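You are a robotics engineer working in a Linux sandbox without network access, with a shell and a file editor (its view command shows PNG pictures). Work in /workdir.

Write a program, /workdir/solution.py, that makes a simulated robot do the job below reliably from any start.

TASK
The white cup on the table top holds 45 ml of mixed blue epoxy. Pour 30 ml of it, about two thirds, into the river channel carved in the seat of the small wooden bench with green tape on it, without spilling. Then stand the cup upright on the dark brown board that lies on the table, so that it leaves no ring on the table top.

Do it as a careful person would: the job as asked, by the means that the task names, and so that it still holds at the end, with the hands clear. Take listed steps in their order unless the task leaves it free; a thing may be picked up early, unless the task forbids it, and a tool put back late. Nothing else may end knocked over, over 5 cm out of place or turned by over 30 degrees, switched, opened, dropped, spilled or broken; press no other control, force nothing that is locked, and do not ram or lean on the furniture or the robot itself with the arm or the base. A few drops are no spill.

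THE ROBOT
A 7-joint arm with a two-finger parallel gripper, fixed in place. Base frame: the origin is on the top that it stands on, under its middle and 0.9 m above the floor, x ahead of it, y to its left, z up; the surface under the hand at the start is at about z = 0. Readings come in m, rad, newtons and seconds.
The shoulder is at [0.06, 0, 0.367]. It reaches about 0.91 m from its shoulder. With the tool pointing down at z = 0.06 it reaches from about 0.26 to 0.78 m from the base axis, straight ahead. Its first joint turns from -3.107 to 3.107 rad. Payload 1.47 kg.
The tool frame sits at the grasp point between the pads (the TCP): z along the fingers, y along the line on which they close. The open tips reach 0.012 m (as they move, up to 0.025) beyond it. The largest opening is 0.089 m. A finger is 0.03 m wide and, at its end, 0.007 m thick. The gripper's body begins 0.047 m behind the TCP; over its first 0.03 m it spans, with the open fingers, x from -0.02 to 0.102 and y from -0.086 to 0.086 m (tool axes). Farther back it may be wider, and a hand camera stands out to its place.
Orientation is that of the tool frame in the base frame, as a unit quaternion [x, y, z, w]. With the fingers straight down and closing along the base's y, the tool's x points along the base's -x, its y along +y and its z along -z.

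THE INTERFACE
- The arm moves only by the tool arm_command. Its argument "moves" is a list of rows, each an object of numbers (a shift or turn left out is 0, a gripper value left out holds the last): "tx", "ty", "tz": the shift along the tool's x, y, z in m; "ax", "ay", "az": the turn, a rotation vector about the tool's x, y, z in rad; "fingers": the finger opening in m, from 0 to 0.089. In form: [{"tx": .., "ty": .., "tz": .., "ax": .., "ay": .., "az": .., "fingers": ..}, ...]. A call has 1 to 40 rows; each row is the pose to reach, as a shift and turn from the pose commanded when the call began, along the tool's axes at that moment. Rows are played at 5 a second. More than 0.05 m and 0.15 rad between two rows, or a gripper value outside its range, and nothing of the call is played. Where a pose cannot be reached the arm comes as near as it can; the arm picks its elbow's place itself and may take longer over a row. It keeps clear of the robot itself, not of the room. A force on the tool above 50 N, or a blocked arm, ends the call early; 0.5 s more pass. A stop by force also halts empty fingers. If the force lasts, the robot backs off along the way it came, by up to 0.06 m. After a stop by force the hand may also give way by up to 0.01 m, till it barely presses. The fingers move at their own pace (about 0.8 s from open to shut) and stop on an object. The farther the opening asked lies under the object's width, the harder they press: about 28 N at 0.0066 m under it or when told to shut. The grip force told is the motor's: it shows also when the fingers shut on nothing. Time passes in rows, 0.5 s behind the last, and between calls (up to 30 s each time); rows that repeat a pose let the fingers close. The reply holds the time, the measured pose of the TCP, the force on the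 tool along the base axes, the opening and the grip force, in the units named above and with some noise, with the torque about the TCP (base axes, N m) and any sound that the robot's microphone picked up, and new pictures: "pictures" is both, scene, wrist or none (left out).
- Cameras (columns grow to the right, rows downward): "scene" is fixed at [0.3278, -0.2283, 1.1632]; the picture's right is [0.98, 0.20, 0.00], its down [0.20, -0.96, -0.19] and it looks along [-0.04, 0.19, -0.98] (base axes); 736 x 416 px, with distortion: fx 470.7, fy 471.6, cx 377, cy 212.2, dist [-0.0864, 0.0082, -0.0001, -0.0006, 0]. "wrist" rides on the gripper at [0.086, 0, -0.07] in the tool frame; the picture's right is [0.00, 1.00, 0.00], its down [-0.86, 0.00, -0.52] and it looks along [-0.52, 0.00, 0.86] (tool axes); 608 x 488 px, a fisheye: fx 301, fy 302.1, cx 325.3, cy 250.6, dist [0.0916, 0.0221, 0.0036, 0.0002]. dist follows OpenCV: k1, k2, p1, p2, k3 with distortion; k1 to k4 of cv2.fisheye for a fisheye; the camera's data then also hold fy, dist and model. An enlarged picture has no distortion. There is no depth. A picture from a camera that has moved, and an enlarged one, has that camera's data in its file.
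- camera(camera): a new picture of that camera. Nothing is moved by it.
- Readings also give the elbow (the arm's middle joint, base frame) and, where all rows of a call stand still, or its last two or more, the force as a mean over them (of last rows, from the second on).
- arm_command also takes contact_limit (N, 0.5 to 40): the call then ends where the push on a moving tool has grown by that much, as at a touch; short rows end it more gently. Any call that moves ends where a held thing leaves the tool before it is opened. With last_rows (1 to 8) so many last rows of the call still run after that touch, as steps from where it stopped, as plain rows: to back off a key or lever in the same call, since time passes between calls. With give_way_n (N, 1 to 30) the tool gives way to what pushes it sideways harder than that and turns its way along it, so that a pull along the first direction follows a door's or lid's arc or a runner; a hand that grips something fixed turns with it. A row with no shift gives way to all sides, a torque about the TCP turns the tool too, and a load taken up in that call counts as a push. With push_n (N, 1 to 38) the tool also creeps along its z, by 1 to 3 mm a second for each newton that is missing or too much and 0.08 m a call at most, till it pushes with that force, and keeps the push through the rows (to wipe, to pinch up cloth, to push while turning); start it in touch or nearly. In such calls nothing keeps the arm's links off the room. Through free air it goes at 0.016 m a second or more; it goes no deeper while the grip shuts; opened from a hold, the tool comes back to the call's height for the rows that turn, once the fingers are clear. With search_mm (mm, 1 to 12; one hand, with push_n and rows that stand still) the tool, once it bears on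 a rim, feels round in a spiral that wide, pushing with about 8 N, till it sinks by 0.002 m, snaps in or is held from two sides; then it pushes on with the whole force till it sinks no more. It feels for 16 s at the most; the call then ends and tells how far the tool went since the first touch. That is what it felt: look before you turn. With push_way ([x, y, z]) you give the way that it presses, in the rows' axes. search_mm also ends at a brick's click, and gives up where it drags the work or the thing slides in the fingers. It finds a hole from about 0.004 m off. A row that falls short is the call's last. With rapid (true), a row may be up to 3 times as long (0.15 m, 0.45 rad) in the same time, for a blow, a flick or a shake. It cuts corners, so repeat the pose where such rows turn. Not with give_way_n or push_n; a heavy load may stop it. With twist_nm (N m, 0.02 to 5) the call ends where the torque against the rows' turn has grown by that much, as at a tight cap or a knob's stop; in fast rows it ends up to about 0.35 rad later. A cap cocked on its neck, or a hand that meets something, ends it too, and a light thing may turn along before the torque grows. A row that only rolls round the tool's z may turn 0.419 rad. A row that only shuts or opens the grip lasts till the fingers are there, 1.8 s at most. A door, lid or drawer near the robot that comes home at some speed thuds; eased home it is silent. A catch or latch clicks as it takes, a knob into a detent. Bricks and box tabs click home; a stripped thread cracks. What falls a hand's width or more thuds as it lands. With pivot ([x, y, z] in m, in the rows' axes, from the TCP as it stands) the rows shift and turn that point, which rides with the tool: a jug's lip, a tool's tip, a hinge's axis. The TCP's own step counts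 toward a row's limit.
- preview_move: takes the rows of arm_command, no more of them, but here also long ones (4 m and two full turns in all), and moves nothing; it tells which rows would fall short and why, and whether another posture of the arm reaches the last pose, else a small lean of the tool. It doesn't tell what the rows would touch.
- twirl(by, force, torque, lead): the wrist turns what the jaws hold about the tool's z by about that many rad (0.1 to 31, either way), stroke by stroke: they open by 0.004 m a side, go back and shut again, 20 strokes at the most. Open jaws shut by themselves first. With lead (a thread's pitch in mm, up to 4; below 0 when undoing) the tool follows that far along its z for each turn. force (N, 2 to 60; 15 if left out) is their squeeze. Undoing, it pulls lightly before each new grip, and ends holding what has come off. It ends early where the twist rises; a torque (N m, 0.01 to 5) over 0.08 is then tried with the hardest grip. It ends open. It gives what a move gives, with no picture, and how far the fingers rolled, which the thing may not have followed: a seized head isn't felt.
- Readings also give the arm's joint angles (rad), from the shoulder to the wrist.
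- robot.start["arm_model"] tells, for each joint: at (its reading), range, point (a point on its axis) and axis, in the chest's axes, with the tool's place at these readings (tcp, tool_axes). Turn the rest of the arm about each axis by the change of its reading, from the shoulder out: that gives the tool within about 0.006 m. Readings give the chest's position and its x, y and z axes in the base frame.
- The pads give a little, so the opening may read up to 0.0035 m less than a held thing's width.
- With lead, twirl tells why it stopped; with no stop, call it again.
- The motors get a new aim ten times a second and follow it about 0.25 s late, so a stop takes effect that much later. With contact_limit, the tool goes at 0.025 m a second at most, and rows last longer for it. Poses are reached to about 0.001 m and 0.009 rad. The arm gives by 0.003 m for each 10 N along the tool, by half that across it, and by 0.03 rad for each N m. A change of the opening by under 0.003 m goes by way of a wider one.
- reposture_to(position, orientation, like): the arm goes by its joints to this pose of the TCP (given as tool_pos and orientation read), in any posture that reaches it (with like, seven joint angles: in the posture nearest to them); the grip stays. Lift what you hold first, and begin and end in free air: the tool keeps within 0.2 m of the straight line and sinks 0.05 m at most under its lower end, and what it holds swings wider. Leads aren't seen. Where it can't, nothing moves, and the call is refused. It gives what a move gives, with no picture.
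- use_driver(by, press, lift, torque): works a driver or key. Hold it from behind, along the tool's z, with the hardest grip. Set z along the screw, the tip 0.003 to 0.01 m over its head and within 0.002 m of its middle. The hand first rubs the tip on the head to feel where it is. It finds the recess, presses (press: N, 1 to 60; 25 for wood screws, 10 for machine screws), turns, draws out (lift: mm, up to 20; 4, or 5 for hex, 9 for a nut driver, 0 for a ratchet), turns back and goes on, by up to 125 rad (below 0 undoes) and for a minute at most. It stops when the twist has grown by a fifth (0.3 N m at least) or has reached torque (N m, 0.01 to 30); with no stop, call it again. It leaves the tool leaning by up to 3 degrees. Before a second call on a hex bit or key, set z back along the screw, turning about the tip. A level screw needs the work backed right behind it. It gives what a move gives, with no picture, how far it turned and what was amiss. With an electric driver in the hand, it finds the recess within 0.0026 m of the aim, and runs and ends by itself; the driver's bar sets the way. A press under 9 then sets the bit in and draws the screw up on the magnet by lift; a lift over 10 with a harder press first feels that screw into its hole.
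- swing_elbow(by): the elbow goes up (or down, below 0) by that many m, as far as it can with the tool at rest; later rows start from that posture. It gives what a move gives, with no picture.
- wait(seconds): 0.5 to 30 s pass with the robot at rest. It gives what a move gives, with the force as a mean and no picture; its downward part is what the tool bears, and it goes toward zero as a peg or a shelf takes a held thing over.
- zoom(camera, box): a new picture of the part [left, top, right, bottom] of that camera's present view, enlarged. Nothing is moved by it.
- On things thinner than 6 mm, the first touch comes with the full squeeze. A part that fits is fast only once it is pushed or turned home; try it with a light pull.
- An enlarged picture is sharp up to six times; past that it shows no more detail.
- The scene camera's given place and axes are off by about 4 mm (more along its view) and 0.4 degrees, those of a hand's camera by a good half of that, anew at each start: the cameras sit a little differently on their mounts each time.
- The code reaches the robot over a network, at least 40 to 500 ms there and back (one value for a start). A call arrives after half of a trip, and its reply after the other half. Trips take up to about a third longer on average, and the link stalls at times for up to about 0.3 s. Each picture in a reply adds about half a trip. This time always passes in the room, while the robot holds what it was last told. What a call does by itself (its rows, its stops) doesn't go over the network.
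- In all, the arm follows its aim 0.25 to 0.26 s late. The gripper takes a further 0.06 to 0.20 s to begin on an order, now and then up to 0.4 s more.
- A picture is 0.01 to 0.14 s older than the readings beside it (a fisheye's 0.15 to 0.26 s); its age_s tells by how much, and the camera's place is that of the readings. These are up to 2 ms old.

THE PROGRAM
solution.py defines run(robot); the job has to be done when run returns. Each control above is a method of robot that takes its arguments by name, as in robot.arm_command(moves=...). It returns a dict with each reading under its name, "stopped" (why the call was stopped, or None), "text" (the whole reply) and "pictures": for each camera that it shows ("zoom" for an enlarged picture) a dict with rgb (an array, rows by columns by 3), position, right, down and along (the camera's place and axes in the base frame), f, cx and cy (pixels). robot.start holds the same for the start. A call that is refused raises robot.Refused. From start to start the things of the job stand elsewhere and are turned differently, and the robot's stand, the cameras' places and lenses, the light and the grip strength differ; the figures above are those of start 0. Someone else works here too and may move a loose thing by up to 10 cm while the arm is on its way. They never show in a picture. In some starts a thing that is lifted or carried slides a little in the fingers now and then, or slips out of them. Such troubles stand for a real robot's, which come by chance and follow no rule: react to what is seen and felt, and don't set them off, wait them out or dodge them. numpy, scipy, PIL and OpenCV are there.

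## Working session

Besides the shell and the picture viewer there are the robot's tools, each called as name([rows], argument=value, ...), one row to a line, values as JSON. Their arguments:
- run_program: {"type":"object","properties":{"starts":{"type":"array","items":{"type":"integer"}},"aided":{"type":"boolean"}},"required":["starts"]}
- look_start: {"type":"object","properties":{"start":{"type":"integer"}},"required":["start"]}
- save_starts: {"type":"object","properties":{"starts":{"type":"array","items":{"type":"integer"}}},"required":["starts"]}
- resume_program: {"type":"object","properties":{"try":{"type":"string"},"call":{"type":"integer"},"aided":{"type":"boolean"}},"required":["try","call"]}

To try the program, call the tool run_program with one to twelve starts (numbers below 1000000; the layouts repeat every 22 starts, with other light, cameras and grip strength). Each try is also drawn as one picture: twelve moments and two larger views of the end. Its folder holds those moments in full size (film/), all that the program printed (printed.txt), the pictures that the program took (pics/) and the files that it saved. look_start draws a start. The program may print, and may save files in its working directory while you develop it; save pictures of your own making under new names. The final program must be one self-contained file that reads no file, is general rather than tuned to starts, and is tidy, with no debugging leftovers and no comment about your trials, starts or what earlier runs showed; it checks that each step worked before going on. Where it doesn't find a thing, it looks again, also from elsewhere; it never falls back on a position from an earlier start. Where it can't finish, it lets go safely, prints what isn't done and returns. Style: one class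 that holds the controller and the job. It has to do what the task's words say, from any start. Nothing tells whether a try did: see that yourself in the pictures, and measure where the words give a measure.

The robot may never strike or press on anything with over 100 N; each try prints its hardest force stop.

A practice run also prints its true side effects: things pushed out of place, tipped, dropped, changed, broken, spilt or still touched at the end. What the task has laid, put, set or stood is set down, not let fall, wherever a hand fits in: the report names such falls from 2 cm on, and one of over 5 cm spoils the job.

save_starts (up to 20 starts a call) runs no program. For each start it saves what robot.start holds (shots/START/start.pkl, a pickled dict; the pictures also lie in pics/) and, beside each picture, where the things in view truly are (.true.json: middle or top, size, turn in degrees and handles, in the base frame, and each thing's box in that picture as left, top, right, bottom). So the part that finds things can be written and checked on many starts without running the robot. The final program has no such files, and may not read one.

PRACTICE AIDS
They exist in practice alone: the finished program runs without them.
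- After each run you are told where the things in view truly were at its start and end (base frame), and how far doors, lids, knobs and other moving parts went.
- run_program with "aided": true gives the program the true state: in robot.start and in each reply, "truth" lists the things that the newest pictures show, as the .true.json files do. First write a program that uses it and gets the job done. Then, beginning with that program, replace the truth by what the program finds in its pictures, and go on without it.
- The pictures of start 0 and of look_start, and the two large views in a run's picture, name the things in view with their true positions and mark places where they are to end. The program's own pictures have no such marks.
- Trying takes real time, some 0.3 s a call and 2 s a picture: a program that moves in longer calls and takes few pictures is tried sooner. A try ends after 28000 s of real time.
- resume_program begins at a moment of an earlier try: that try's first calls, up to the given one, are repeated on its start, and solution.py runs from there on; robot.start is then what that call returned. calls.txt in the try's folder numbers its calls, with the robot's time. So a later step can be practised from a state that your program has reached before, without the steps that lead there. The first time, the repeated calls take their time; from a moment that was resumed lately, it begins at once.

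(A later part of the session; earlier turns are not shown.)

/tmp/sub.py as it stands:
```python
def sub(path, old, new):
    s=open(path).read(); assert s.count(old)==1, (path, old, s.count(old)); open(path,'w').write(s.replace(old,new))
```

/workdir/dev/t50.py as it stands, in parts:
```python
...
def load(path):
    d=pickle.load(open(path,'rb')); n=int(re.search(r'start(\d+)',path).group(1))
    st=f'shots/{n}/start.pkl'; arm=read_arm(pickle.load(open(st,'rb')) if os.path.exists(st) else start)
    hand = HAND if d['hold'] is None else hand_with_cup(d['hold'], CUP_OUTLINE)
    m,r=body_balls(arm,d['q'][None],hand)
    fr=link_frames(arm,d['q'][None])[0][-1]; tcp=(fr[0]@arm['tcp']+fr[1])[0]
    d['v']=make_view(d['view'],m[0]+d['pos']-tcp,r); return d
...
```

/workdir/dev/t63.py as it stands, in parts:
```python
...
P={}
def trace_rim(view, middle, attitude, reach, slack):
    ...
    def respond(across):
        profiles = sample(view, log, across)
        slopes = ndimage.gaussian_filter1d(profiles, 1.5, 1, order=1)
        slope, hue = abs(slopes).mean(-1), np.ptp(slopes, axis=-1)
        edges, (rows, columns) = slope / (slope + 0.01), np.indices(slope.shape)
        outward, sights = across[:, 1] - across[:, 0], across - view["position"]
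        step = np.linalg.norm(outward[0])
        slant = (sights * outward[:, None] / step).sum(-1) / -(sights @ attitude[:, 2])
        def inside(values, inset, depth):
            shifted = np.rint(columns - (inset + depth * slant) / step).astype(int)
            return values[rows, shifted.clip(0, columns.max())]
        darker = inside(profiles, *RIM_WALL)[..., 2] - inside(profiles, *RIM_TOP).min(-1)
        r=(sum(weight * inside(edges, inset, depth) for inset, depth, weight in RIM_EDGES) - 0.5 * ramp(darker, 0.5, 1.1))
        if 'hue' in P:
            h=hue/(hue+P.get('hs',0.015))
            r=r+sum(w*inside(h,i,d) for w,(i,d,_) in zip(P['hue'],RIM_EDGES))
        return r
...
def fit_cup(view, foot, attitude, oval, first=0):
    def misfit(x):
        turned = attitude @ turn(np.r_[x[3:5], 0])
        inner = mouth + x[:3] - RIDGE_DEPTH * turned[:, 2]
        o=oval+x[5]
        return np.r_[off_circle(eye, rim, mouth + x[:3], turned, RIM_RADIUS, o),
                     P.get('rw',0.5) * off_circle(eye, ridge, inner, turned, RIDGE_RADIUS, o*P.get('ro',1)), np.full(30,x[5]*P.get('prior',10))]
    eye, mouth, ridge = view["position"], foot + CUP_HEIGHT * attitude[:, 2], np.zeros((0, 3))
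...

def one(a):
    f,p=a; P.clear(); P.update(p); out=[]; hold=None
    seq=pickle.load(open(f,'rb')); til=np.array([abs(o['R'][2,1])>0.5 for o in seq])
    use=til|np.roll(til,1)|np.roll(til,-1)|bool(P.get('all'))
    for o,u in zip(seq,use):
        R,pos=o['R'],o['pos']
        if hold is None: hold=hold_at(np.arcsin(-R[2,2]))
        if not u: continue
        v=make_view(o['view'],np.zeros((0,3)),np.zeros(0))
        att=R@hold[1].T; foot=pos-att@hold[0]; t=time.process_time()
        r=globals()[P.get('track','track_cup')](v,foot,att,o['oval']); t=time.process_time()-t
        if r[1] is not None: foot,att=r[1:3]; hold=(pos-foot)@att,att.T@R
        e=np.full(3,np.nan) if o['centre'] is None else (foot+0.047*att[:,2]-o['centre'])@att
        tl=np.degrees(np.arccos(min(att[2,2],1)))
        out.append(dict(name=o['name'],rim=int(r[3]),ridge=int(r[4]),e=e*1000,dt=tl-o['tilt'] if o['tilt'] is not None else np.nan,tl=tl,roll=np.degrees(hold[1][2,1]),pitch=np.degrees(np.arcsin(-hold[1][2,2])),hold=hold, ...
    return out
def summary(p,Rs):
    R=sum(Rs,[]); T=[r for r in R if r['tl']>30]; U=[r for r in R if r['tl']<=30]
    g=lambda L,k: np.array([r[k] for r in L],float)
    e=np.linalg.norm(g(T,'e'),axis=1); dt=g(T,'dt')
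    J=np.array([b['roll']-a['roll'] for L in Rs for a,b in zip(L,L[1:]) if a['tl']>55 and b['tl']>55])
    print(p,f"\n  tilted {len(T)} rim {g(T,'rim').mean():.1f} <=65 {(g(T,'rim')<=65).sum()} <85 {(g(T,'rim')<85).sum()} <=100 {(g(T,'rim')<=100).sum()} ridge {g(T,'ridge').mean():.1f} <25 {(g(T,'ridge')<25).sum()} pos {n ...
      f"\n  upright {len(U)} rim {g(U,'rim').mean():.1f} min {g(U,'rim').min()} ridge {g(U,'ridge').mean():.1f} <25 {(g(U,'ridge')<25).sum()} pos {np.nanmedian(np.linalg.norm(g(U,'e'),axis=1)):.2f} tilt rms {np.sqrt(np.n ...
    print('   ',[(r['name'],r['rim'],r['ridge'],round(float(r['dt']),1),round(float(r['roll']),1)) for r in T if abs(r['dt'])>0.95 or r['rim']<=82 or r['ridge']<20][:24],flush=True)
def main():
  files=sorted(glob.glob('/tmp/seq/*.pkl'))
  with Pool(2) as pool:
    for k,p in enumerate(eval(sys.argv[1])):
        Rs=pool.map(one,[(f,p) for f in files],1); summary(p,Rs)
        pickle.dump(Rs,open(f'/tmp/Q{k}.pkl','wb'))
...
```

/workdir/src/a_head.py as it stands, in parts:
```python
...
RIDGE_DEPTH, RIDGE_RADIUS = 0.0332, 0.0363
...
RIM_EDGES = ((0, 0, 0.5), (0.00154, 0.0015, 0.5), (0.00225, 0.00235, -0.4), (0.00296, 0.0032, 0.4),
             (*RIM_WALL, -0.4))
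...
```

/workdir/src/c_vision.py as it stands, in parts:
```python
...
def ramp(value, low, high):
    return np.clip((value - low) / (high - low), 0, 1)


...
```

```bash
cd /workdir; python3 - <<'E'
import sys; sys.path.insert(0,'/tmp')
from sub import sub
sub('dev/t63.py',"""r=(sum(weight * inside(edges, inset, depth) for inset, depth, weight in RIM_EDGES) - 0.5 * ramp(darker, 0.5, 1.1))""",
"""r=(sum(w * inside(edges, inset, depth) for w,(inset, depth, _) in zip(P.get('L',[e[2] for e in RIM_EDGES]),RIM_EDGES)) - P.get('dw',0.5) * ramp(darker, *P.get('dr',(0.5, 1.1))))""")
sub('dev/t63.py',"def one(a):","""def track2(view, foot, attitude, oval):
    best = (65, None, None,0,0,0)
    for first,slide in ((1,(0, 0, 0)),(0,(0, 0, 0)), (0,(0.01, 0, -0.003)), (0,(0.018, 0, -0.009)), (0,(-0.008, 0, 0)), (0,(0, 0, -0.018))):
        r=fit_cup(view, foot + attitude @ slide, attitude, oval,first)
        if r[3]>65: best = max(best, r, key=score_of)
        if best[3] > P.get('enough',100):
            break
    return best

def one(a):""")
sub('dev/t63.py',"or r['rim']<=82 or r['ridge']<20]","or r['rim']<=90]")
sub('dev/t63.py',"def main():","""    print('   ',[(b['name'],a['rim'],b['rim'],round(float(a['roll']),1),round(float(b['roll']),1)) for L in Rs for a,b in zip(L,L[1:]) if a['tl']>55 and abs(b['roll']-a['roll'])>0.8],flush=True)
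def main():""")
E
export OMP_NUM_THREADS=1 OPENBLAS_NUM_THREADS=1; time python3 dev/t63.py "[dict(b,**k) for b in [dict(ridge=1,L=(0.6,0.4,-0.3,0.45,-0.2),hue=(0.25,-0.15,-0.35,0,-0.1),hs=0.005,dw=1,track='track2')] for k in ({},dict(prior=0.01),dict(hue=(0.5,-0.3,-0.1,-0.3,0),L=(0.5,0.5,-0.4,0.4,-0.4),hs=0.015))]"
```

```text
{'ridge': 1, 'L': (0.6, 0.4, -0.3, 0.45, -0.2), 'hue': (0.25, -0.15, -0.35, 0, -0.1), 'hs': 0.005, 'dw': 1, 'track': 'track2'} 
  tilted 288 rim 110.5 <=65 0 <85 2 <=100 31 ridge 35.8 <25 96 pos 1.44 >4 0 tilt -0.09 sd 0.380 >1 2 jump rms 0.562 med 0.134 >0.8 11 time 0.35
  upright 150 rim 118.2 min 101.0 ridge 59.4 <25 3 pos 1.28 tilt rms 0.58
    [('033_start22:023', 86, 54, -0.2, -0.3), ('034_start36:031', 102, 51, 1.2, 2.9), ('034_start38:026', 87, 25, -0.7, 0.7), ('037_start104:023', 87, 56, 0.5, 0.3), ('045_start14:032', 85, 28, 0.5, 0.1), ('046_start2:039', 89, 21, -1.1, -0.5), ('047_start112:31', 88, 32, nan, -1.0), ('047_start116:46', 85, 29, nan, -0.0), ('048_start124:31', 80, 32, nan, -1.2), ('049_start103:032', 86, 32, -1.0, 1.5), ('049_start103:037', 69, 50, -0.6, 0.7), ('049_start116:062', 108, 12, -1.0, -0.4)]
    [('034_start36:031', 109, 102, 0.7, 2.9), ('034_start36:034', 102, 111, 2.9, 4.6), ('037_start103:032', 96, 113, 0.8, -0.2), ('037_start104:040', 108, 117, 0.7, 3.9), ('046_start7:063', 111, 120, 0.4, -0.5), ('047_start114:46', 115, 109, 1.1, 4.2), ('047_start118:49', 119, 117, -0.6, -2.4), ('047_start118:61', 117, 120, -2.5, -0.4), ('047_start119:54', 118, 113, -0.5, -2.2), ('048_start130:40', 117, 111, 0.1, -2.1), ('048_start134:41', 118, 106, 2.4, 4.4), ('048_start134:53', 106, 114, 4.6, 3.7), ('049_start103:037', 86, 69, 1.5, 0.7), ('049_start104:036', 101, 113, 0.4, 2.7), ('049_start104:046', 105, 117, 2.4, 4.1), ('049_start113:036',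 102, 100, 1.0, 0.2), ('049_start28:037', 111, 91, 0.1, -0.9)]
{'ridge': 1, 'L': (0.6, 0.4, -0.3, 0.45, -0.2), 'hue': (0.25, -0.15, -0.35, 0, -0.1), 'hs': 0.005, 'dw': 1, 'track': 'track2', 'prior': 0.01} 
  tilted 288 rim 111.3 <=65 0 <85 0 <=100 19 ridge 49.7 <25 8 pos 2.02 >4 30 tilt -0.00 sd 0.362 >1 1 jump rms 0.523 med 0.108 >0.8 7 time 0.25
  upright 150 rim 118.5 min 102.0 ridge 61.9 <25 1 pos 1.29 tilt rms 0.64
    [('033_start2:023', 106, 62, -1.0, 0.6), ('033_start22:023', 88, 64, -0.2, -0.4), ('034_start36:031', 102, 49, 1.4, 2.7)]
    [('034_start36:031', 107, 102, 0.6, 2.7), ('034_start36:034', 102, 108, 2.7, 4.4), ('037_start104:040', 106, 118, 0.7, 3.7), ('047_start114:46', 115, 107, 1.2, 4.2), ('047_start118:49', 119, 113, -0.4, -2.3), ('047_start118:61', 119, 119, -2.5, -0.4), ('047_start119:54', 117, 112, -0.3, -2.1), ('048_start130:40', 117, 113, 0.1, -2.2), ('048_start134:41', 117, 105, 2.4, 4.5), ('048_start134:53', 108, 116, 4.6, 3.7), ('049_start104:036', 103, 117, 0.5, 2.4), ('049_start104:046', 109, 117, 2.3, 5.0)]
{'ridge': 1, 'L': (0.5, 0.5, -0.4, 0.4, -0.4), 'hue': (0.5, -0.3, -0.1, -0.3, 0), 'hs': 0.015, 'dw': 1, 'track': 'track2'} 
  tilted 288 rim 109.1 <=65 0 <85 4 <=100 41 ridge 36.4 <25 92 pos 1.40 >4 0 tilt -0.14 sd 0.371 >1 2 jump rms 0.549 med 0.147 >0.8 11 time 0.40
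  upright 150 rim 117.5 min 77.0 ridge 60.0 <25 3 pos 1.25 tilt rms 0.51
    [('033_start2:023', 74, 40, -1.0, 0.6), ('033_start22:023', 87, 54, -0.4, -0.1), ('033_start7:034', 112, 27, -1.0, 0.4), ('034_start28:031', 88, 35, -0.3, -0.1), ('037_start103:027', 71, 45, -0.4, 0.7), ('037_start104:026', 83, 17, 0.4, 0.6), ('045_start14:032', 86, 33, -0.6, 1.2), ('046_start19:051', 108, 2, -1.0, 1.0), ('047_start112:31', 87, 30, nan, -0.7), ('047_start116:41', 90, 27, nan, -0.6), ('047_start116:46', 87, 27, nan, -0.2), ('049_start116:058', 102, 1, -1.0, -1.0), ('049_start116:066', 83, 31, -0.9, -0.5)]
    [('034_start36:031', 106, 99, 1.1, 4.3), ('034_start37:039', 110, 77, 1.6, -0.9), ('037_start103:032', 71, 108, 0.7, -0.1), ('037_start104:040', 106, 115, 0.8, 3.9), ('046_start7:063', 113, 120, 0.5, -0.5), ('047_start114:46', 111, 96, 1.1, 3.0), ('047_start114:53', 96, 115, 3.0, 4.5), ('047_start118:49', 119, 106, -0.7, -2.6), ('047_start118:61', 110, 118, -2.6, -0.4), ('047_start119:54', 113, 112, -0.6, -2.1), ('048_start130:40', 119, 113, -0.0, -2.4), ('048_start134:41', 110, 110, 2.5, 4.6), ('048_start134:53', 100, 109, 4.6, 3.8), ('049_start104:036', 100, 115, 0.4, 2.4), ('049_start104:046', 105, 115, 2.4, 4.5), ('049_start113:036', 102, 98, 1.1, 0.3), ('049_start116:041', 107, 105, 0.2, -1.2), ('049_start116:047', 105, 120, -1.2, -0.0), ('049_start116:062', 102, 106, -1.0, -0.1), ('049_start28:037', 109, 93, 0.1, -0.7)]
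real	3m2.677s
user	5m54.771s
sys	0m4.021s
```

```bash
cd /workdir; python3 - <<'E'
import pickle,numpy as np
A=sum(pickle.load(open('/tmp/Q0.pkl','rb')),[]); B=sum(pickle.load(open('/tmp/Q1.pkl','rb')),[])
np.set_printoptions(precision=1,suppress=True)
n=0
for a,b in zip(A,B):
    if a['name'].split(':')[0] in ('033_start1','033_start5','034_start11','034_start36','049_start103','049_start134','049_start104','049_start116'):
        print(a['name'],f"{a['tl']:.1f} | {a['rim']} {a['ridge']} ov {a['oval']:.3f} p {a['pitch']:.1f} r {a['roll']:.1f}",a['e'],f"| {b['rim']} {b['ridge']} ov {b['oval']:.3f} p {b['pitch']:.1f} r {b['roll']:.1f}",b['e'], f"dt {a['dt']:.1f} {b['dt']:.1f}")
E
```

```text
033_start1:021 0.4 | 119 68 ov 0.025 p 15.4 r 0.4 [-0.9 -0.3  0.1] | 119 68 ov 0.028 p 15.2 r 0.4 [-1.1 -0.2  0.3] dt -0.6 -0.5
033_start1:023 45.1 | 119 67 ov 0.025 p 15.3 r 0.3 [-0.2 -0.5 -0.6] | 118 68 ov 0.028 p 15.2 r 0.3 [-0.4 -0.5 -0.4] dt 0.1 0.0
033_start1:027 63.9 | 119 50 ov 0.025 p 15.3 r 0.5 [-0.3  0.2 -0.1] | 119 50 ov 0.028 p 15.1 r 0.5 [-0.6  0.2  0.1] dt -0.1 -0.1
033_start1:031 78.4 | 115 4 ov 0.025 p 15.7 r 0.3 [-0.4  0.4 -0.3] | 116 54 ov 0.060 p 13.5 r 0.5 [-2.8  0.6  1.7] dt -0.6 -0.7
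033_start1:034 80.8 | 107 0 ov 0.025 p 15.2 r -0.0 [-0.8  0.  -0.1] | 110 51 ov 0.060 p 13.1 r 0.1 [-3.1  0.1  1.9] dt -0.2 -0.4
033_start1:039 0.2 | 119 62 ov 0.025 p 15.4 r 0.4 [-0.1 -0.  -0.1] | 120 64 ov 0.031 p 15.2 r 0.3 [-0.5 -0.   0.3] dt -0.8 -0.8
033_start5:021 0.0 | 118 61 ov 0.028 p 15.9 r 0.8 [-1.   0.2 -1.6] | 120 68 ov 0.040 p 15.3 r 0.7 [-1.6  0.1 -0.9] dt -1.0 -0.3
033_start5:023 44.4 | 120 58 ov 0.025 p 16.0 r 0.2 [-1.6  0.4 -2. ] | 119 64 ov 0.039 p 15.1 r 0.2 [-2.5  0.3 -1.2] dt 0.4 0.5
033_start5:027 64.1 | 120 18 ov 0.028 p 15.6 r -0.0 [-1.6 -0.  -2.2] | 119 26 ov 0.044 p 14.6 r -0.0 [-2.7 -0.1 -1.3] dt 0.1 0.0
033_start5:031 78.4 | 115 0 ov 0.026 p 15.8 r 0.1 [-0.8 -0.7 -2. ] | 115 47 ov 0.072 p 12.7 r 0.2 [-4.  -0.8  0.8] dt 0.4 0.6
033_start5:034 79.9 | 117 1 ov 0.026 p 15.6 r 0.2 [-0.6 -0.5 -1.9] | 117 49 ov 0.072 p 12.6 r 0.2 [-3.8 -0.7  0.8] dt -0.1 -0.1
033_start5:039 0.8 | 119 68 ov 0.028 p 15.8 r 0.7 [-1.1  0.2 -1.9] | 120 69 ov 0.039 p 15.2 r 0.6 [-1.7  0.2 -1.3] dt 0.8 0.8
034_start11:021 0.5 | 120 67 ov 0.027 p 15.9 r 0.3 [-0.2  0.9 -1.2] | 120 67 ov 0.034 p 15.5 r 0.3 [-0.7  0.9 -0.8] dt -0.5 -0.2
034_start11:023 44.8 | 118 29 ov 0.026 p 16.0 r 0.1 [-0.3  0.8 -1. ] | 118 42 ov 0.042 p 15.1 r 0.0 [-1.3  0.8 -0.1] dt -0.2 -0.3
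034_start11:026 63.8 | 114 13 ov 0.025 p 16.2 r 0.0 [ 0.2  0.6 -2.2] | 114 33 ov 0.048 p 14.6 r 0.0 [-1.6  0.7 -0.7] dt -0.2 -0.2
034_start11:030 77.8 | 118 0 ov 0.025 p 16.0 r -0.1 [-1.  -0.1 -2. ] | 117 50 ov 0.075 p 12.7 r -0.2 [-4.7  0.   1.1] dt -0.2 -0.3
034_start11:033 80.1 | 115 0 ov 0.025 p 16.0 r 0.1 [-0.8  0.7 -2. ] | 114 52 ov 0.074 p 12.8 r -0.1 [-4.4  0.8  1. ] dt 0.1 -0.2
034_start11:038 0.1 | 120 65 ov 0.025 p 16.1 r 0.3 [-0.2  0.6 -1. ] | 120 67 ov 0.033 p 15.6 r 0.2 [-0.6  0.6 -0.5] dt 0.1 0.3
034_start36:021 1.5 | 119 64 ov 0.025 p 14.9 r 0.9 [-0.2  0.  -0.8] | 120 66 ov 0.031 p 14.6 r 0.8 [-0.5 -0.  -0.4] dt 0.5 0.6
034_start36:023 45.2 | 113 20 ov 0.025 p 15.1 r 0.7 [ 0.4 -0.2 -0.4] | 109 53 ov 0.053 p 13.1 r 0.4 [-1.9 -0.3  1.4] dt 0.2 0.6
034_start36:026 63.9 | 109 55 ov 0.025 p 15.2 r 0.7 [1.1 0.  0.1] | 107 54 ov 0.029 p 15.1 r 0.6 [ 0.8 -0.   0.3] dt -0.1 -0.1
034_start36:031 76.2 | 102 51 ov 0.025 p 11.3 r 2.9 [ 0.5 -0.5  0.7] | 102 49 ov 0.028 p 11.4 r 2.7 [ 0.6 -0.6  0.7] dt 1.2 1.4
034_start36:034 77.1 | 111 55 ov 0.025 p 13.2 r 4.6 [ 0.1 -0.1  0.2] | 108 55 ov 0.028 p 13.1 r 4.4 [-0.1 -0.1  0.4] dt 0.1 0.3
034_start36:039 0.8 | 120 62 ov 0.025 p 13.2 r 4.7 [ 0.4 -0.2 -1.3] | 120 62 ov 0.028 p 13.1 r 4.6 [ 0.2 -0.2 -1.1] dt -0.2 -0.3
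034_start36:041 0.8 | 120 62 ov 0.025 p 13.2 r 4.7 [ 0.5 -0.2 -1.2] | 120 59 ov 0.028 p 13.0 r 4.6 [ 0.2 -0.2 -1. ] dt -0.2 -0.4
034_start36:043 45.2 | 114 22 ov 0.025 p 13.0 r 4.6 [ 0.3 -0.3 -0.4] | 106 58 ov 0.052 p 11.3 r 3.9 [-1.9 -0.3  1.3] dt 0.2 0.9
034_start36:046 73.2 | 111 56 ov 0.025 p 12.8 r 4.4 [ 0.  -1.   0.2] | 110 56 ov 0.025 p 12.8 r 4.5 [ 0.1 -1.   0.2] dt 0.2 0.1
034_start36:049 79.1 | 114 60 ov 0.025 p 12.9 r 4.5 [ 0.4 -0.6  0.7] | 113 59 ov 0.028 p 12.7 r 4.4 [ 0.2 -0.7  0.9] dt 0.1 0.2
034_start36:052 81.7 | 113 57 ov 0.025 p 12.9 r 4.3 [0.2 0.  0.9] | 108 57 ov 0.028 p 12.8 r 4.2 [-0.  0.  1.] dt -0.3 -0.2
034_start36:057 0.4 | 119 63 ov 0.025 p 13.1 r 4.8 [ 0.2  0.8 -0.9] | 120 62 ov 0.030 p 12.9 r 4.7 [-0.   0.8 -0.6] dt 0.4 0.4
049_start103:024 1.5 | 120 67 ov 0.025 p 17.0 r 0.3 [-1.3  0.5 -1.1] | 119 67 ov 0.031 p 16.7 r 0.3 [-1.7  0.6 -0.8] dt 0.5 0.2
049_start103:027 44.7 | 96 69 ov 0.025 p 16.7 r 0.5 [-1.9  0.1 -0.8] | 95 69 ov 0.026 p 16.6 r 0.5 [-2.   0.1 -0.7] dt -0.3 -0.3
049_start103:032 63.0 | 86 32 ov 0.025 p 16.5 r 1.5 [-2.   0.5 -1.4] | 96 53 ov 0.072 p 14.0 r 0.3 [-4.8 -0.1  1.4] dt -1.0 0.3
049_start103:037 78.4 | 69 50 ov 0.025 p 16.1 r 0.7 [-2.5  0.2 -2.5] | 101 47 ov 0.059 p 14.1 r 0.2 [-4.6 -0.1  0.5] dt -0.6 -0.0
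049_start103:041 80.3 | 112 58 ov 0.025 p 16.7 r 0.2 [-2.4  0.5 -0.7] | 117 59 ov 0.028 p 16.8 r -0.0 [-2.4  0.4 -0.5] dt 0.3 0.5
049_start103:047 0.9 | 120 59 ov 0.025 p 17.1 r 0.5 [-1.9 -0.2 -1.2] | 120 60 ov 0.031 p 16.8 r 0.6 [-2.2 -0.2 -0.8] dt -0.1 -0.1
049_start104:024 0.1 | 115 63 ov 0.026 p 15.7 r 0.7 [-0.1  1.3 -0.7] | 117 65 ov 0.034 p 15.3 r 0.6 [-0.6  1.3 -0.3] dt 0.1 0.3
049_start104:027 45.3 | 100 50 ov 0.026 p 15.1 r -0.1 [-0.4  0.5  0.4] | 104 60 ov 0.043 p 14.3 r -0.1 [-1.4  0.4  1.4] dt 0.3 0.4
049_start104:031 63.8 | 101 52 ov 0.025 p 16.1 r 0.4 [0.2 1.2 0. ] | 103 53 ov 0.028 p 16.0 r 0.5 [-0.   1.1  0.2] dt -0.2 -0.2
049_start104:036 75.6 | 113 0 ov 0.025 p 15.7 r 2.7 [-0.3  1.2  0.1] | 117 51 ov 0.070 p 12.9 r 2.4 [-3.6  1.2  2.8] dt -0.4 -0.1
049_start104:040 80.2 | 105 56 ov 0.025 p 15.7 r 2.4 [-0.4  1.1  0.2] | 109 56 ov 0.029 p 15.5 r 2.3 [-0.6  1.   0.4] dt -0.8 -0.7
049_start104:046 4.2 | 117 55 ov 0.025 p 12.0 r 4.1 [-0.7  1.   0.4] | 117 61 ov 0.022 p 12.2 r 5.0 [-0.6  1.2  0.1] dt 0.2 0.4
049_start116:024 0.5 | 117 68 ov 0.025 p 15.7 r 0.4 [ 0.7  0.2 -1. ] | 119 68 ov 0.030 p 15.5 r 0.4 [ 0.5  0.2 -0.7] dt -0.5 -0.7
049_start116:027 44.7 | 120 44 ov 0.025 p 16.0 r 0.4 [ 0.1 -0.1 -0.4] | 120 45 ov 0.033 p 15.5 r 0.4 [-0.4 -0.1  0.1] dt 0.7 0.7
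049_start116:032 63.9 | 118 23 ov 0.025 p 16.1 r 0.1 [ 0.1 -0.3 -0. ] | 114 21 ov 0.035 p 15.2 r 0.2 [-0.7 -0.3  0.7] dt -0.1 0.0
049_start116:037 77.7 | 108 6 ov 0.025 p 16.6 r -0.2 [ 1.4 -0.3 -0.3] | 107 53 ov 0.075 p 12.8 r 0.4 [-2.4  0.1  2.9] dt -0.3 0.3
049_start116:041 79.0 | 116 8 ov 0.025 p 17.0 r -0.3 [ 1.2 -0.8 -0.1] | 103 51 ov 0.073 p 12.9 r 0.3 [-2.8 -0.3  3.3] dt 0.0 0.5
049_start116:047 0.8 | 118 62 ov 0.025 p 15.8 r 0.2 [ 0.1 -0.  -0.6] | 119 62 ov 0.032 p 15.5 r 0.4 [-0.3 -0.  -0.2] dt 0.8 1.2
049_start116:050 0.8 | 119 62 ov 0.025 p 15.9 r 0.2 [ 0.1 -0.1 -0.6] | 119 62 ov 0.032 p 15.5 r 0.3 [-0.3 -0.  -0.2] dt 0.8 1.1
049_start116:053 44.6 | 120 54 ov 0.025 p 16.0 r 0.1 [ 0.2  0.9 -0.2] | 120 52 ov 0.029 p 15.7 r 0.1 [-0.   0.9  0. ] dt 0.6 0.6
049_start116:058 74.7 | 115 12 ov 0.025 p 16.6 r -0.3 [ 0.8 -0.2 -0.6] | 112 59 ov 0.080 p 12.8 r 0.1 [-3.  -0.1  2.6] dt -0.3 0.1
049_start116:062 78.0 | 108 12 ov 0.025 p 17.2 r -0.4 [ 0.9 -0.  -0.7] | 109 59 ov 0.080 p 13.1 r 0.1 [-3.   0.4  2.7] dt -1.0 -0.4
049_start116:066 79.2 | 114 13 ov 0.025 p 17.3 r -0.4 [ 1.8 -0.1 -0.8] | 112 58 ov 0.078 p 13.2 r 0.3 [-2.2  0.3  2.7] dt -0.8 -0.2
049_start116:072 0.6 | 117 61 ov 0.025 p 15.9 r 0.2 [ 0.5  0.1 -0.3] | 116 63 ov 0.032 p 15.5 r 0.2 [0.1 0.1 0.1] dt 0.6 1.0
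049_start134:024 2.5 | 116 54 ov 0.025 p 13.8 r 0.5 [-1.5 -1.4 -0.8] | 117 51 ov 0.037 p 13.4 r 0.5 [-2.2 -1.3 -0.1] dt -0.5 -0.1
049_start134:028 44.2 | 102 0 ov 0.025 p 8.3 r 1.6 [-0.9 -1.4 -1.4] | 102 54 ov 0.073 p 6.1 r 1.9 [-6.1 -1.4  1.8] dt 0.2 0.1
049_start134:032 63.9 | 101 46 ov 0.025 p 7.7 r 2.3 [-1.7 -0.7 -1.1] | 99 46 ov 0.027 p 7.6 r 2.2 [-1.8 -0.7 -1. ] dt -0.1 -0.0
049_start134:037 78.0 | 99 47 ov 0.025 p 7.1 r 1.9 [-2.8 -0.5 -0.2] | 100 47 ov 0.021 p 7.2 r 2.2 [-2.5 -0.5 -0.4] dt 0.0 -0.3
049_start134:041 79.6 | 104 49 ov 0.025 p 7.1 r 2.1 [-3.  -0.7  0.1] | 101 51 ov 0.027 p 7.4 r 2.4 [-2.4 -1.  -0.3] dt -0.4 -0.7
049_start134:047 1.6 | 110 53 ov 0.025 p 8.0 r 2.0 [-2.5 -1.7 -0.2] | 113 54 ov 0.027 p 7.9 r 2.0 [-2.7 -1.7 -0.1] dt 0.6 0.7
```

```bash
cd /workdir; python3 - <<'E'
import sys; sys.path.insert(0,'/tmp')
from sub import sub
sub('dev/t63.py',"""        inner = mouth + x[:3] - RIDGE_DEPTH * turned[:, 2]
        o=oval+x[5]
""","""        dd=x[5]*P.get('depth',0)
        inner = mouth + x[:3] - (RIDGE_DEPTH+dd) * turned[:, 2]
        o=oval+x[5]*(not P.get('depth',0))
""")
sub('dev/t63.py',"turned, RIDGE_RADIUS, o*","turned, RIDGE_RADIUS-P.get('slope',0.14)*dd, o*")
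sub('dev/t63.py',"jump rms {np.sqrt((J**2).mean()):.3f}","jump rms {np.sqrt((J[abs(J)<1.5]**2).mean()):.3f}")
E
export OMP_NUM_THREADS=1 OPENBLAS_NUM_THREADS=1; time python3 dev/t63.py "[dict(b,**k) for b in [dict(ridge=1,L=(0.6,0.4,-0.3,0.45,-0.2),hue=(0.25,-0.15,-0.35,0,-0.1),hs=0.005,dw=1,track='track2')] for k in ({},dict(rw=0),dict(depth=1,prior=0.02),dict(depth=1,prior=0.02,rw=1),dict(depth=1,prior=0.02,slope=0))]"
```

```text
{'ridge': 1, 'L': (0.6, 0.4, -0.3, 0.45, -0.2), 'hue': (0.25, -0.15, -0.35, 0, -0.1), 'hs': 0.005, 'dw': 1, 'track': 'track2'} 
  tilted 288 rim 110.5 <=65 0 <85 2 <=100 31 ridge 35.8 <25 96 pos 1.44 >4 0 tilt -0.09 sd 0.380 >1 2 jump rms 0.274 med 0.134 >0.8 11 time 0.38
  upright 150 rim 118.2 min 101.0 ridge 59.4 <25 3 pos 1.28 tilt rms 0.58
    [('033_start22:023', 86, 54, -0.2, -0.3), ('034_start36:031', 102, 51, 1.2, 2.9), ('034_start38:026', 87, 25, -0.7, 0.7), ('037_start104:023', 87, 56, 0.5, 0.3), ('045_start14:032', 85, 28, 0.5, 0.1), ('046_start2:039', 89, 21, -1.1, -0.5), ('047_start112:31', 88, 32, nan, -1.0), ('047_start116:46', 85, 29, nan, -0.0), ('048_start124:31', 80, 32, nan, -1.2), ('049_start103:032', 86, 32, -1.0, 1.5), ('049_start103:037', 69, 50, -0.6, 0.7), ('049_start116:062', 108, 12, -1.0, -0.4)]
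    [('034_start36:031', 109, 102, 0.7, 2.9), ('034_start36:034', 102, 111, 2.9, 4.6), ('037_start103:032', 96, 113, 0.8, -0.2), ('037_start104:040', 108, 117, 0.7, 3.9), ('046_start7:063', 111, 120, 0.4, -0.5), ('047_start114:46', 115, 109, 1.1, 4.2), ('047_start118:49', 119, 117, -0.6, -2.4), ('047_start118:61', 117, 120, -2.5, -0.4), ('047_start119:54', 118, 113, -0.5, -2.2), ('048_start130:40', 117, 111, 0.1, -2.1), ('048_start134:41', 118, 106, 2.4, 4.4), ('048_start134:53', 106, 114, 4.6, 3.7), ('049_start103:037', 86, 69, 1.5, 0.7), ('049_start104:036', 101, 113, 0.4, 2.7), ('049_start104:046', 105, 117, 2.4, 4.1), ('049_start113:036', 102, 100, 1.0, 0.2), ('049_start28:037', 111, 91, 0.1, -0.9)]
{'ridge': 1, 'L': (0.6, 0.4, -0.3, 0.45, -0.2), 'hue': (0.25, -0.15, -0.35, 0, -0.1), 'hs': 0.005, 'dw': 1, 'track': 'track2', 'rw': 0} 
  tilted 288 rim 111.9 <=65 0 <85 0 <=100 11 ridge 0.0 <25 288 pos 1.39 >4 0 tilt -0.10 sd 0.381 >1 1 jump rms 0.233 med 0.126 >0.8 7 time 0.28
  upright 150 rim 118.3 min 105.0 ridge 0.0 <25 150 pos 1.40 tilt rms 0.62
    [('033_start22:023', 103, 0, -1.7, 1.2)]
    [('034_start36:031', 110, 102, 0.8, 3.8), ('034_start37:039', 115, 118, 1.4, -0.6), ('034_start39:038', 109, 118, -0.5, 0.3), ('037_start103:040', 114, 119, -0.4, 0.5), ('037_start104:040', 108, 119, 0.6, 3.6), ('045_start5:048', 119, 119, 0.1, 1.1), ('046_start7:055', 118, 113, -0.3, 0.6), ('046_start7:063', 111, 120, 0.4, -0.5), ('047_start112:53', 109, 120, -0.4, 0.4), ('047_start114:46', 113, 109, 1.2, 4.2), ('047_start118:49', 119, 114, -0.4, -2.6), ('047_start118:61', 118, 120, -2.5, -0.4), ('047_start119:54', 114, 111, -0.5, -2.0), ('048_start124:53', 115, 120, -0.3, 0.5), ('048_start130:40', 118, 112, 0.1, -2.4), ('048_start133:52', 115, 117, 0.5, 1.4), ('048_start134:41',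 116, 105, 2.5, 4.4), ('049_start103:047', 110, 119, -0.3, 0.7), ('049_start104:036', 105, 114, 0.8, 2.7), ('049_start104:046', 107, 119, 2.2, 5.0)]
{'ridge': 1, 'L': (0.6, 0.4, -0.3, 0.45, -0.2), 'hue': (0.25, -0.15, -0.35, 0, -0.1), 'hs': 0.005, 'dw': 1, 'track': 'track2', 'depth': 1, 'prior': 0.02} 
  tilted 288 rim 111.2 <=65 0 <85 1 <=100 18 ridge 51.9 <25 2 pos 1.38 >4 0 tilt -0.00 sd 0.339 >1 0 jump rms 0.222 med 0.124 >0.8 7 time 0.36
  upright 150 rim 118.4 min 103.0 ridge 61.9 <25 1 pos 1.39 tilt rms 0.60
    [('034_start36:031', 74, 51, -0.3, 4.4)]
    [('034_start36:031', 110, 74, 0.6, 4.4), ('037_start104:040', 108, 118, 0.7, 3.8), ('045_start5:048', 118, 120, -0.1, 0.7), ('047_start114:46', 110, 110, 1.1, 4.3), ('047_start116:46', 105, 106, 0.7, -0.1), ('047_start118:49', 119, 114, -0.4, -2.5), ('047_start118:61', 116, 120, -2.5, -0.3), ('047_start119:54', 115, 116, -0.4, -2.1), ('048_start130:40', 116, 113, 0.1, -2.3), ('048_start134:41', 117, 107, 2.4, 4.5), ('048_start134:53', 106, 116, 4.6, 3.7), ('049_start104:036', 106, 116, 0.6, 2.5), ('049_start104:046', 109, 118, 2.3, 5.0)]
{'ridge': 1, 'L': (0.6, 0.4, -0.3, 0.45, -0.2), 'hue': (0.25, -0.15, -0.35, 0, -0.1), 'hs': 0.005, 'dw': 1, 'track': 'track2', 'depth': 1, 'prior': 0.02, 'rw': 1} 
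  tilted 288 rim 110.7 <=65 0 <85 1 <=100 24 ridge 52.4 <25 1 pos 1.40 >4 0 tilt 0.04 sd 0.381 >1 2 jump rms 0.259 med 0.120 >0.8 8 time 0.33
  upright 150 rim 118.2 min 107.0 ridge 62.9 <25 0 pos 1.34 tilt rms 0.51
    [('033_start22:023', 89, 67, -0.1, -0.5), ('034_start36:031', 76, 51, -0.4, 4.5), ('034_start37:034', 111, 48, 1.0, 2.2), ('046_start19:051', 110, 38, -1.2, 1.1)]
    [('033_start17:038', 116, 116, 0.1, 1.0), ('033_start4:033', 115, 116, 0.4, -0.5), ('034_start36:031', 107, 76, 0.6, 4.5), ('034_start37:039', 111, 119, 2.2, -0.9), ('037_start104:040', 107, 118, 0.8, 3.8), ('047_start114:46', 115, 103, 1.2, 4.4), ('047_start118:49', 119, 114, -0.3, -2.5), ('047_start118:61', 114, 120, -2.5, -0.4), ('047_start119:54', 116, 110, -0.5, -2.3), ('047_start122:47', 119, 104, 0.3, -0.6), ('048_start127:54', 114, 115, 0.2, 1.1), ('048_start130:40', 118, 108, 0.1, -2.1), ('048_start134:41', 117, 107, 2.3, 4.6), ('048_start134:53', 106, 117, 4.6, 3.6), ('049_start104:036', 104, 116, 0.5, 2.5), ('049_start104:046', 105, 116, 2.4, 4.5)]
{'ridge': 1, 'L': (0.6, 0.4, -0.3, 0.45, -0.2), 'hue': (0.25, -0.15, -0.35, 0, -0.1), 'hs': 0.005, 'dw': 1, 'track': 'track2', 'depth': 1, 'prior': 0.02, 'slope': 0} 
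  tilted 288 rim 111.2 <=65 0 <85 1 <=100 18 ridge 51.8 <25 3 pos 1.39 >4 0 tilt -0.00 sd 0.344 >1 0 jump rms 0.210 med 0.116 >0.8 6 time 0.29
  upright 150 rim 118.4 min 102.0 ridge 61.9 <25 1 pos 1.37 tilt rms 0.60
    [('034_start36:031', 74, 51, -0.2, 4.3), ('046_start19:051', 113, 21, -1.0, 0.9)]
    [('034_start36:031', 109, 74, 0.6, 4.3), ('037_start104:040', 107, 120, 0.7, 3.8), ('047_start114:46', 107, 97, 1.0, 3.0), ('047_start114:53', 97, 116, 3.0, 4.4), ('047_start118:49', 119, 114, -0.4, -2.6), ('047_start118:61', 114, 120, -2.4, -0.3), ('047_start119:54', 115, 117, -0.4, -2.1), ('048_start127:54', 111, 119, 0.1, 0.9), ('048_start130:40', 118, 110, 0.2, -2.3), ('048_start134:41', 116, 104, 2.4, 4.5), ('048_start134:53', 102, 117, 4.6, 3.7), ('049_start104:036', 102, 117, 0.4, 2.5), ('049_start104:046', 110, 117, 2.3, 4.6)]
real	5m16.226s
user	10m5.684s
sys	0m6.149s
```

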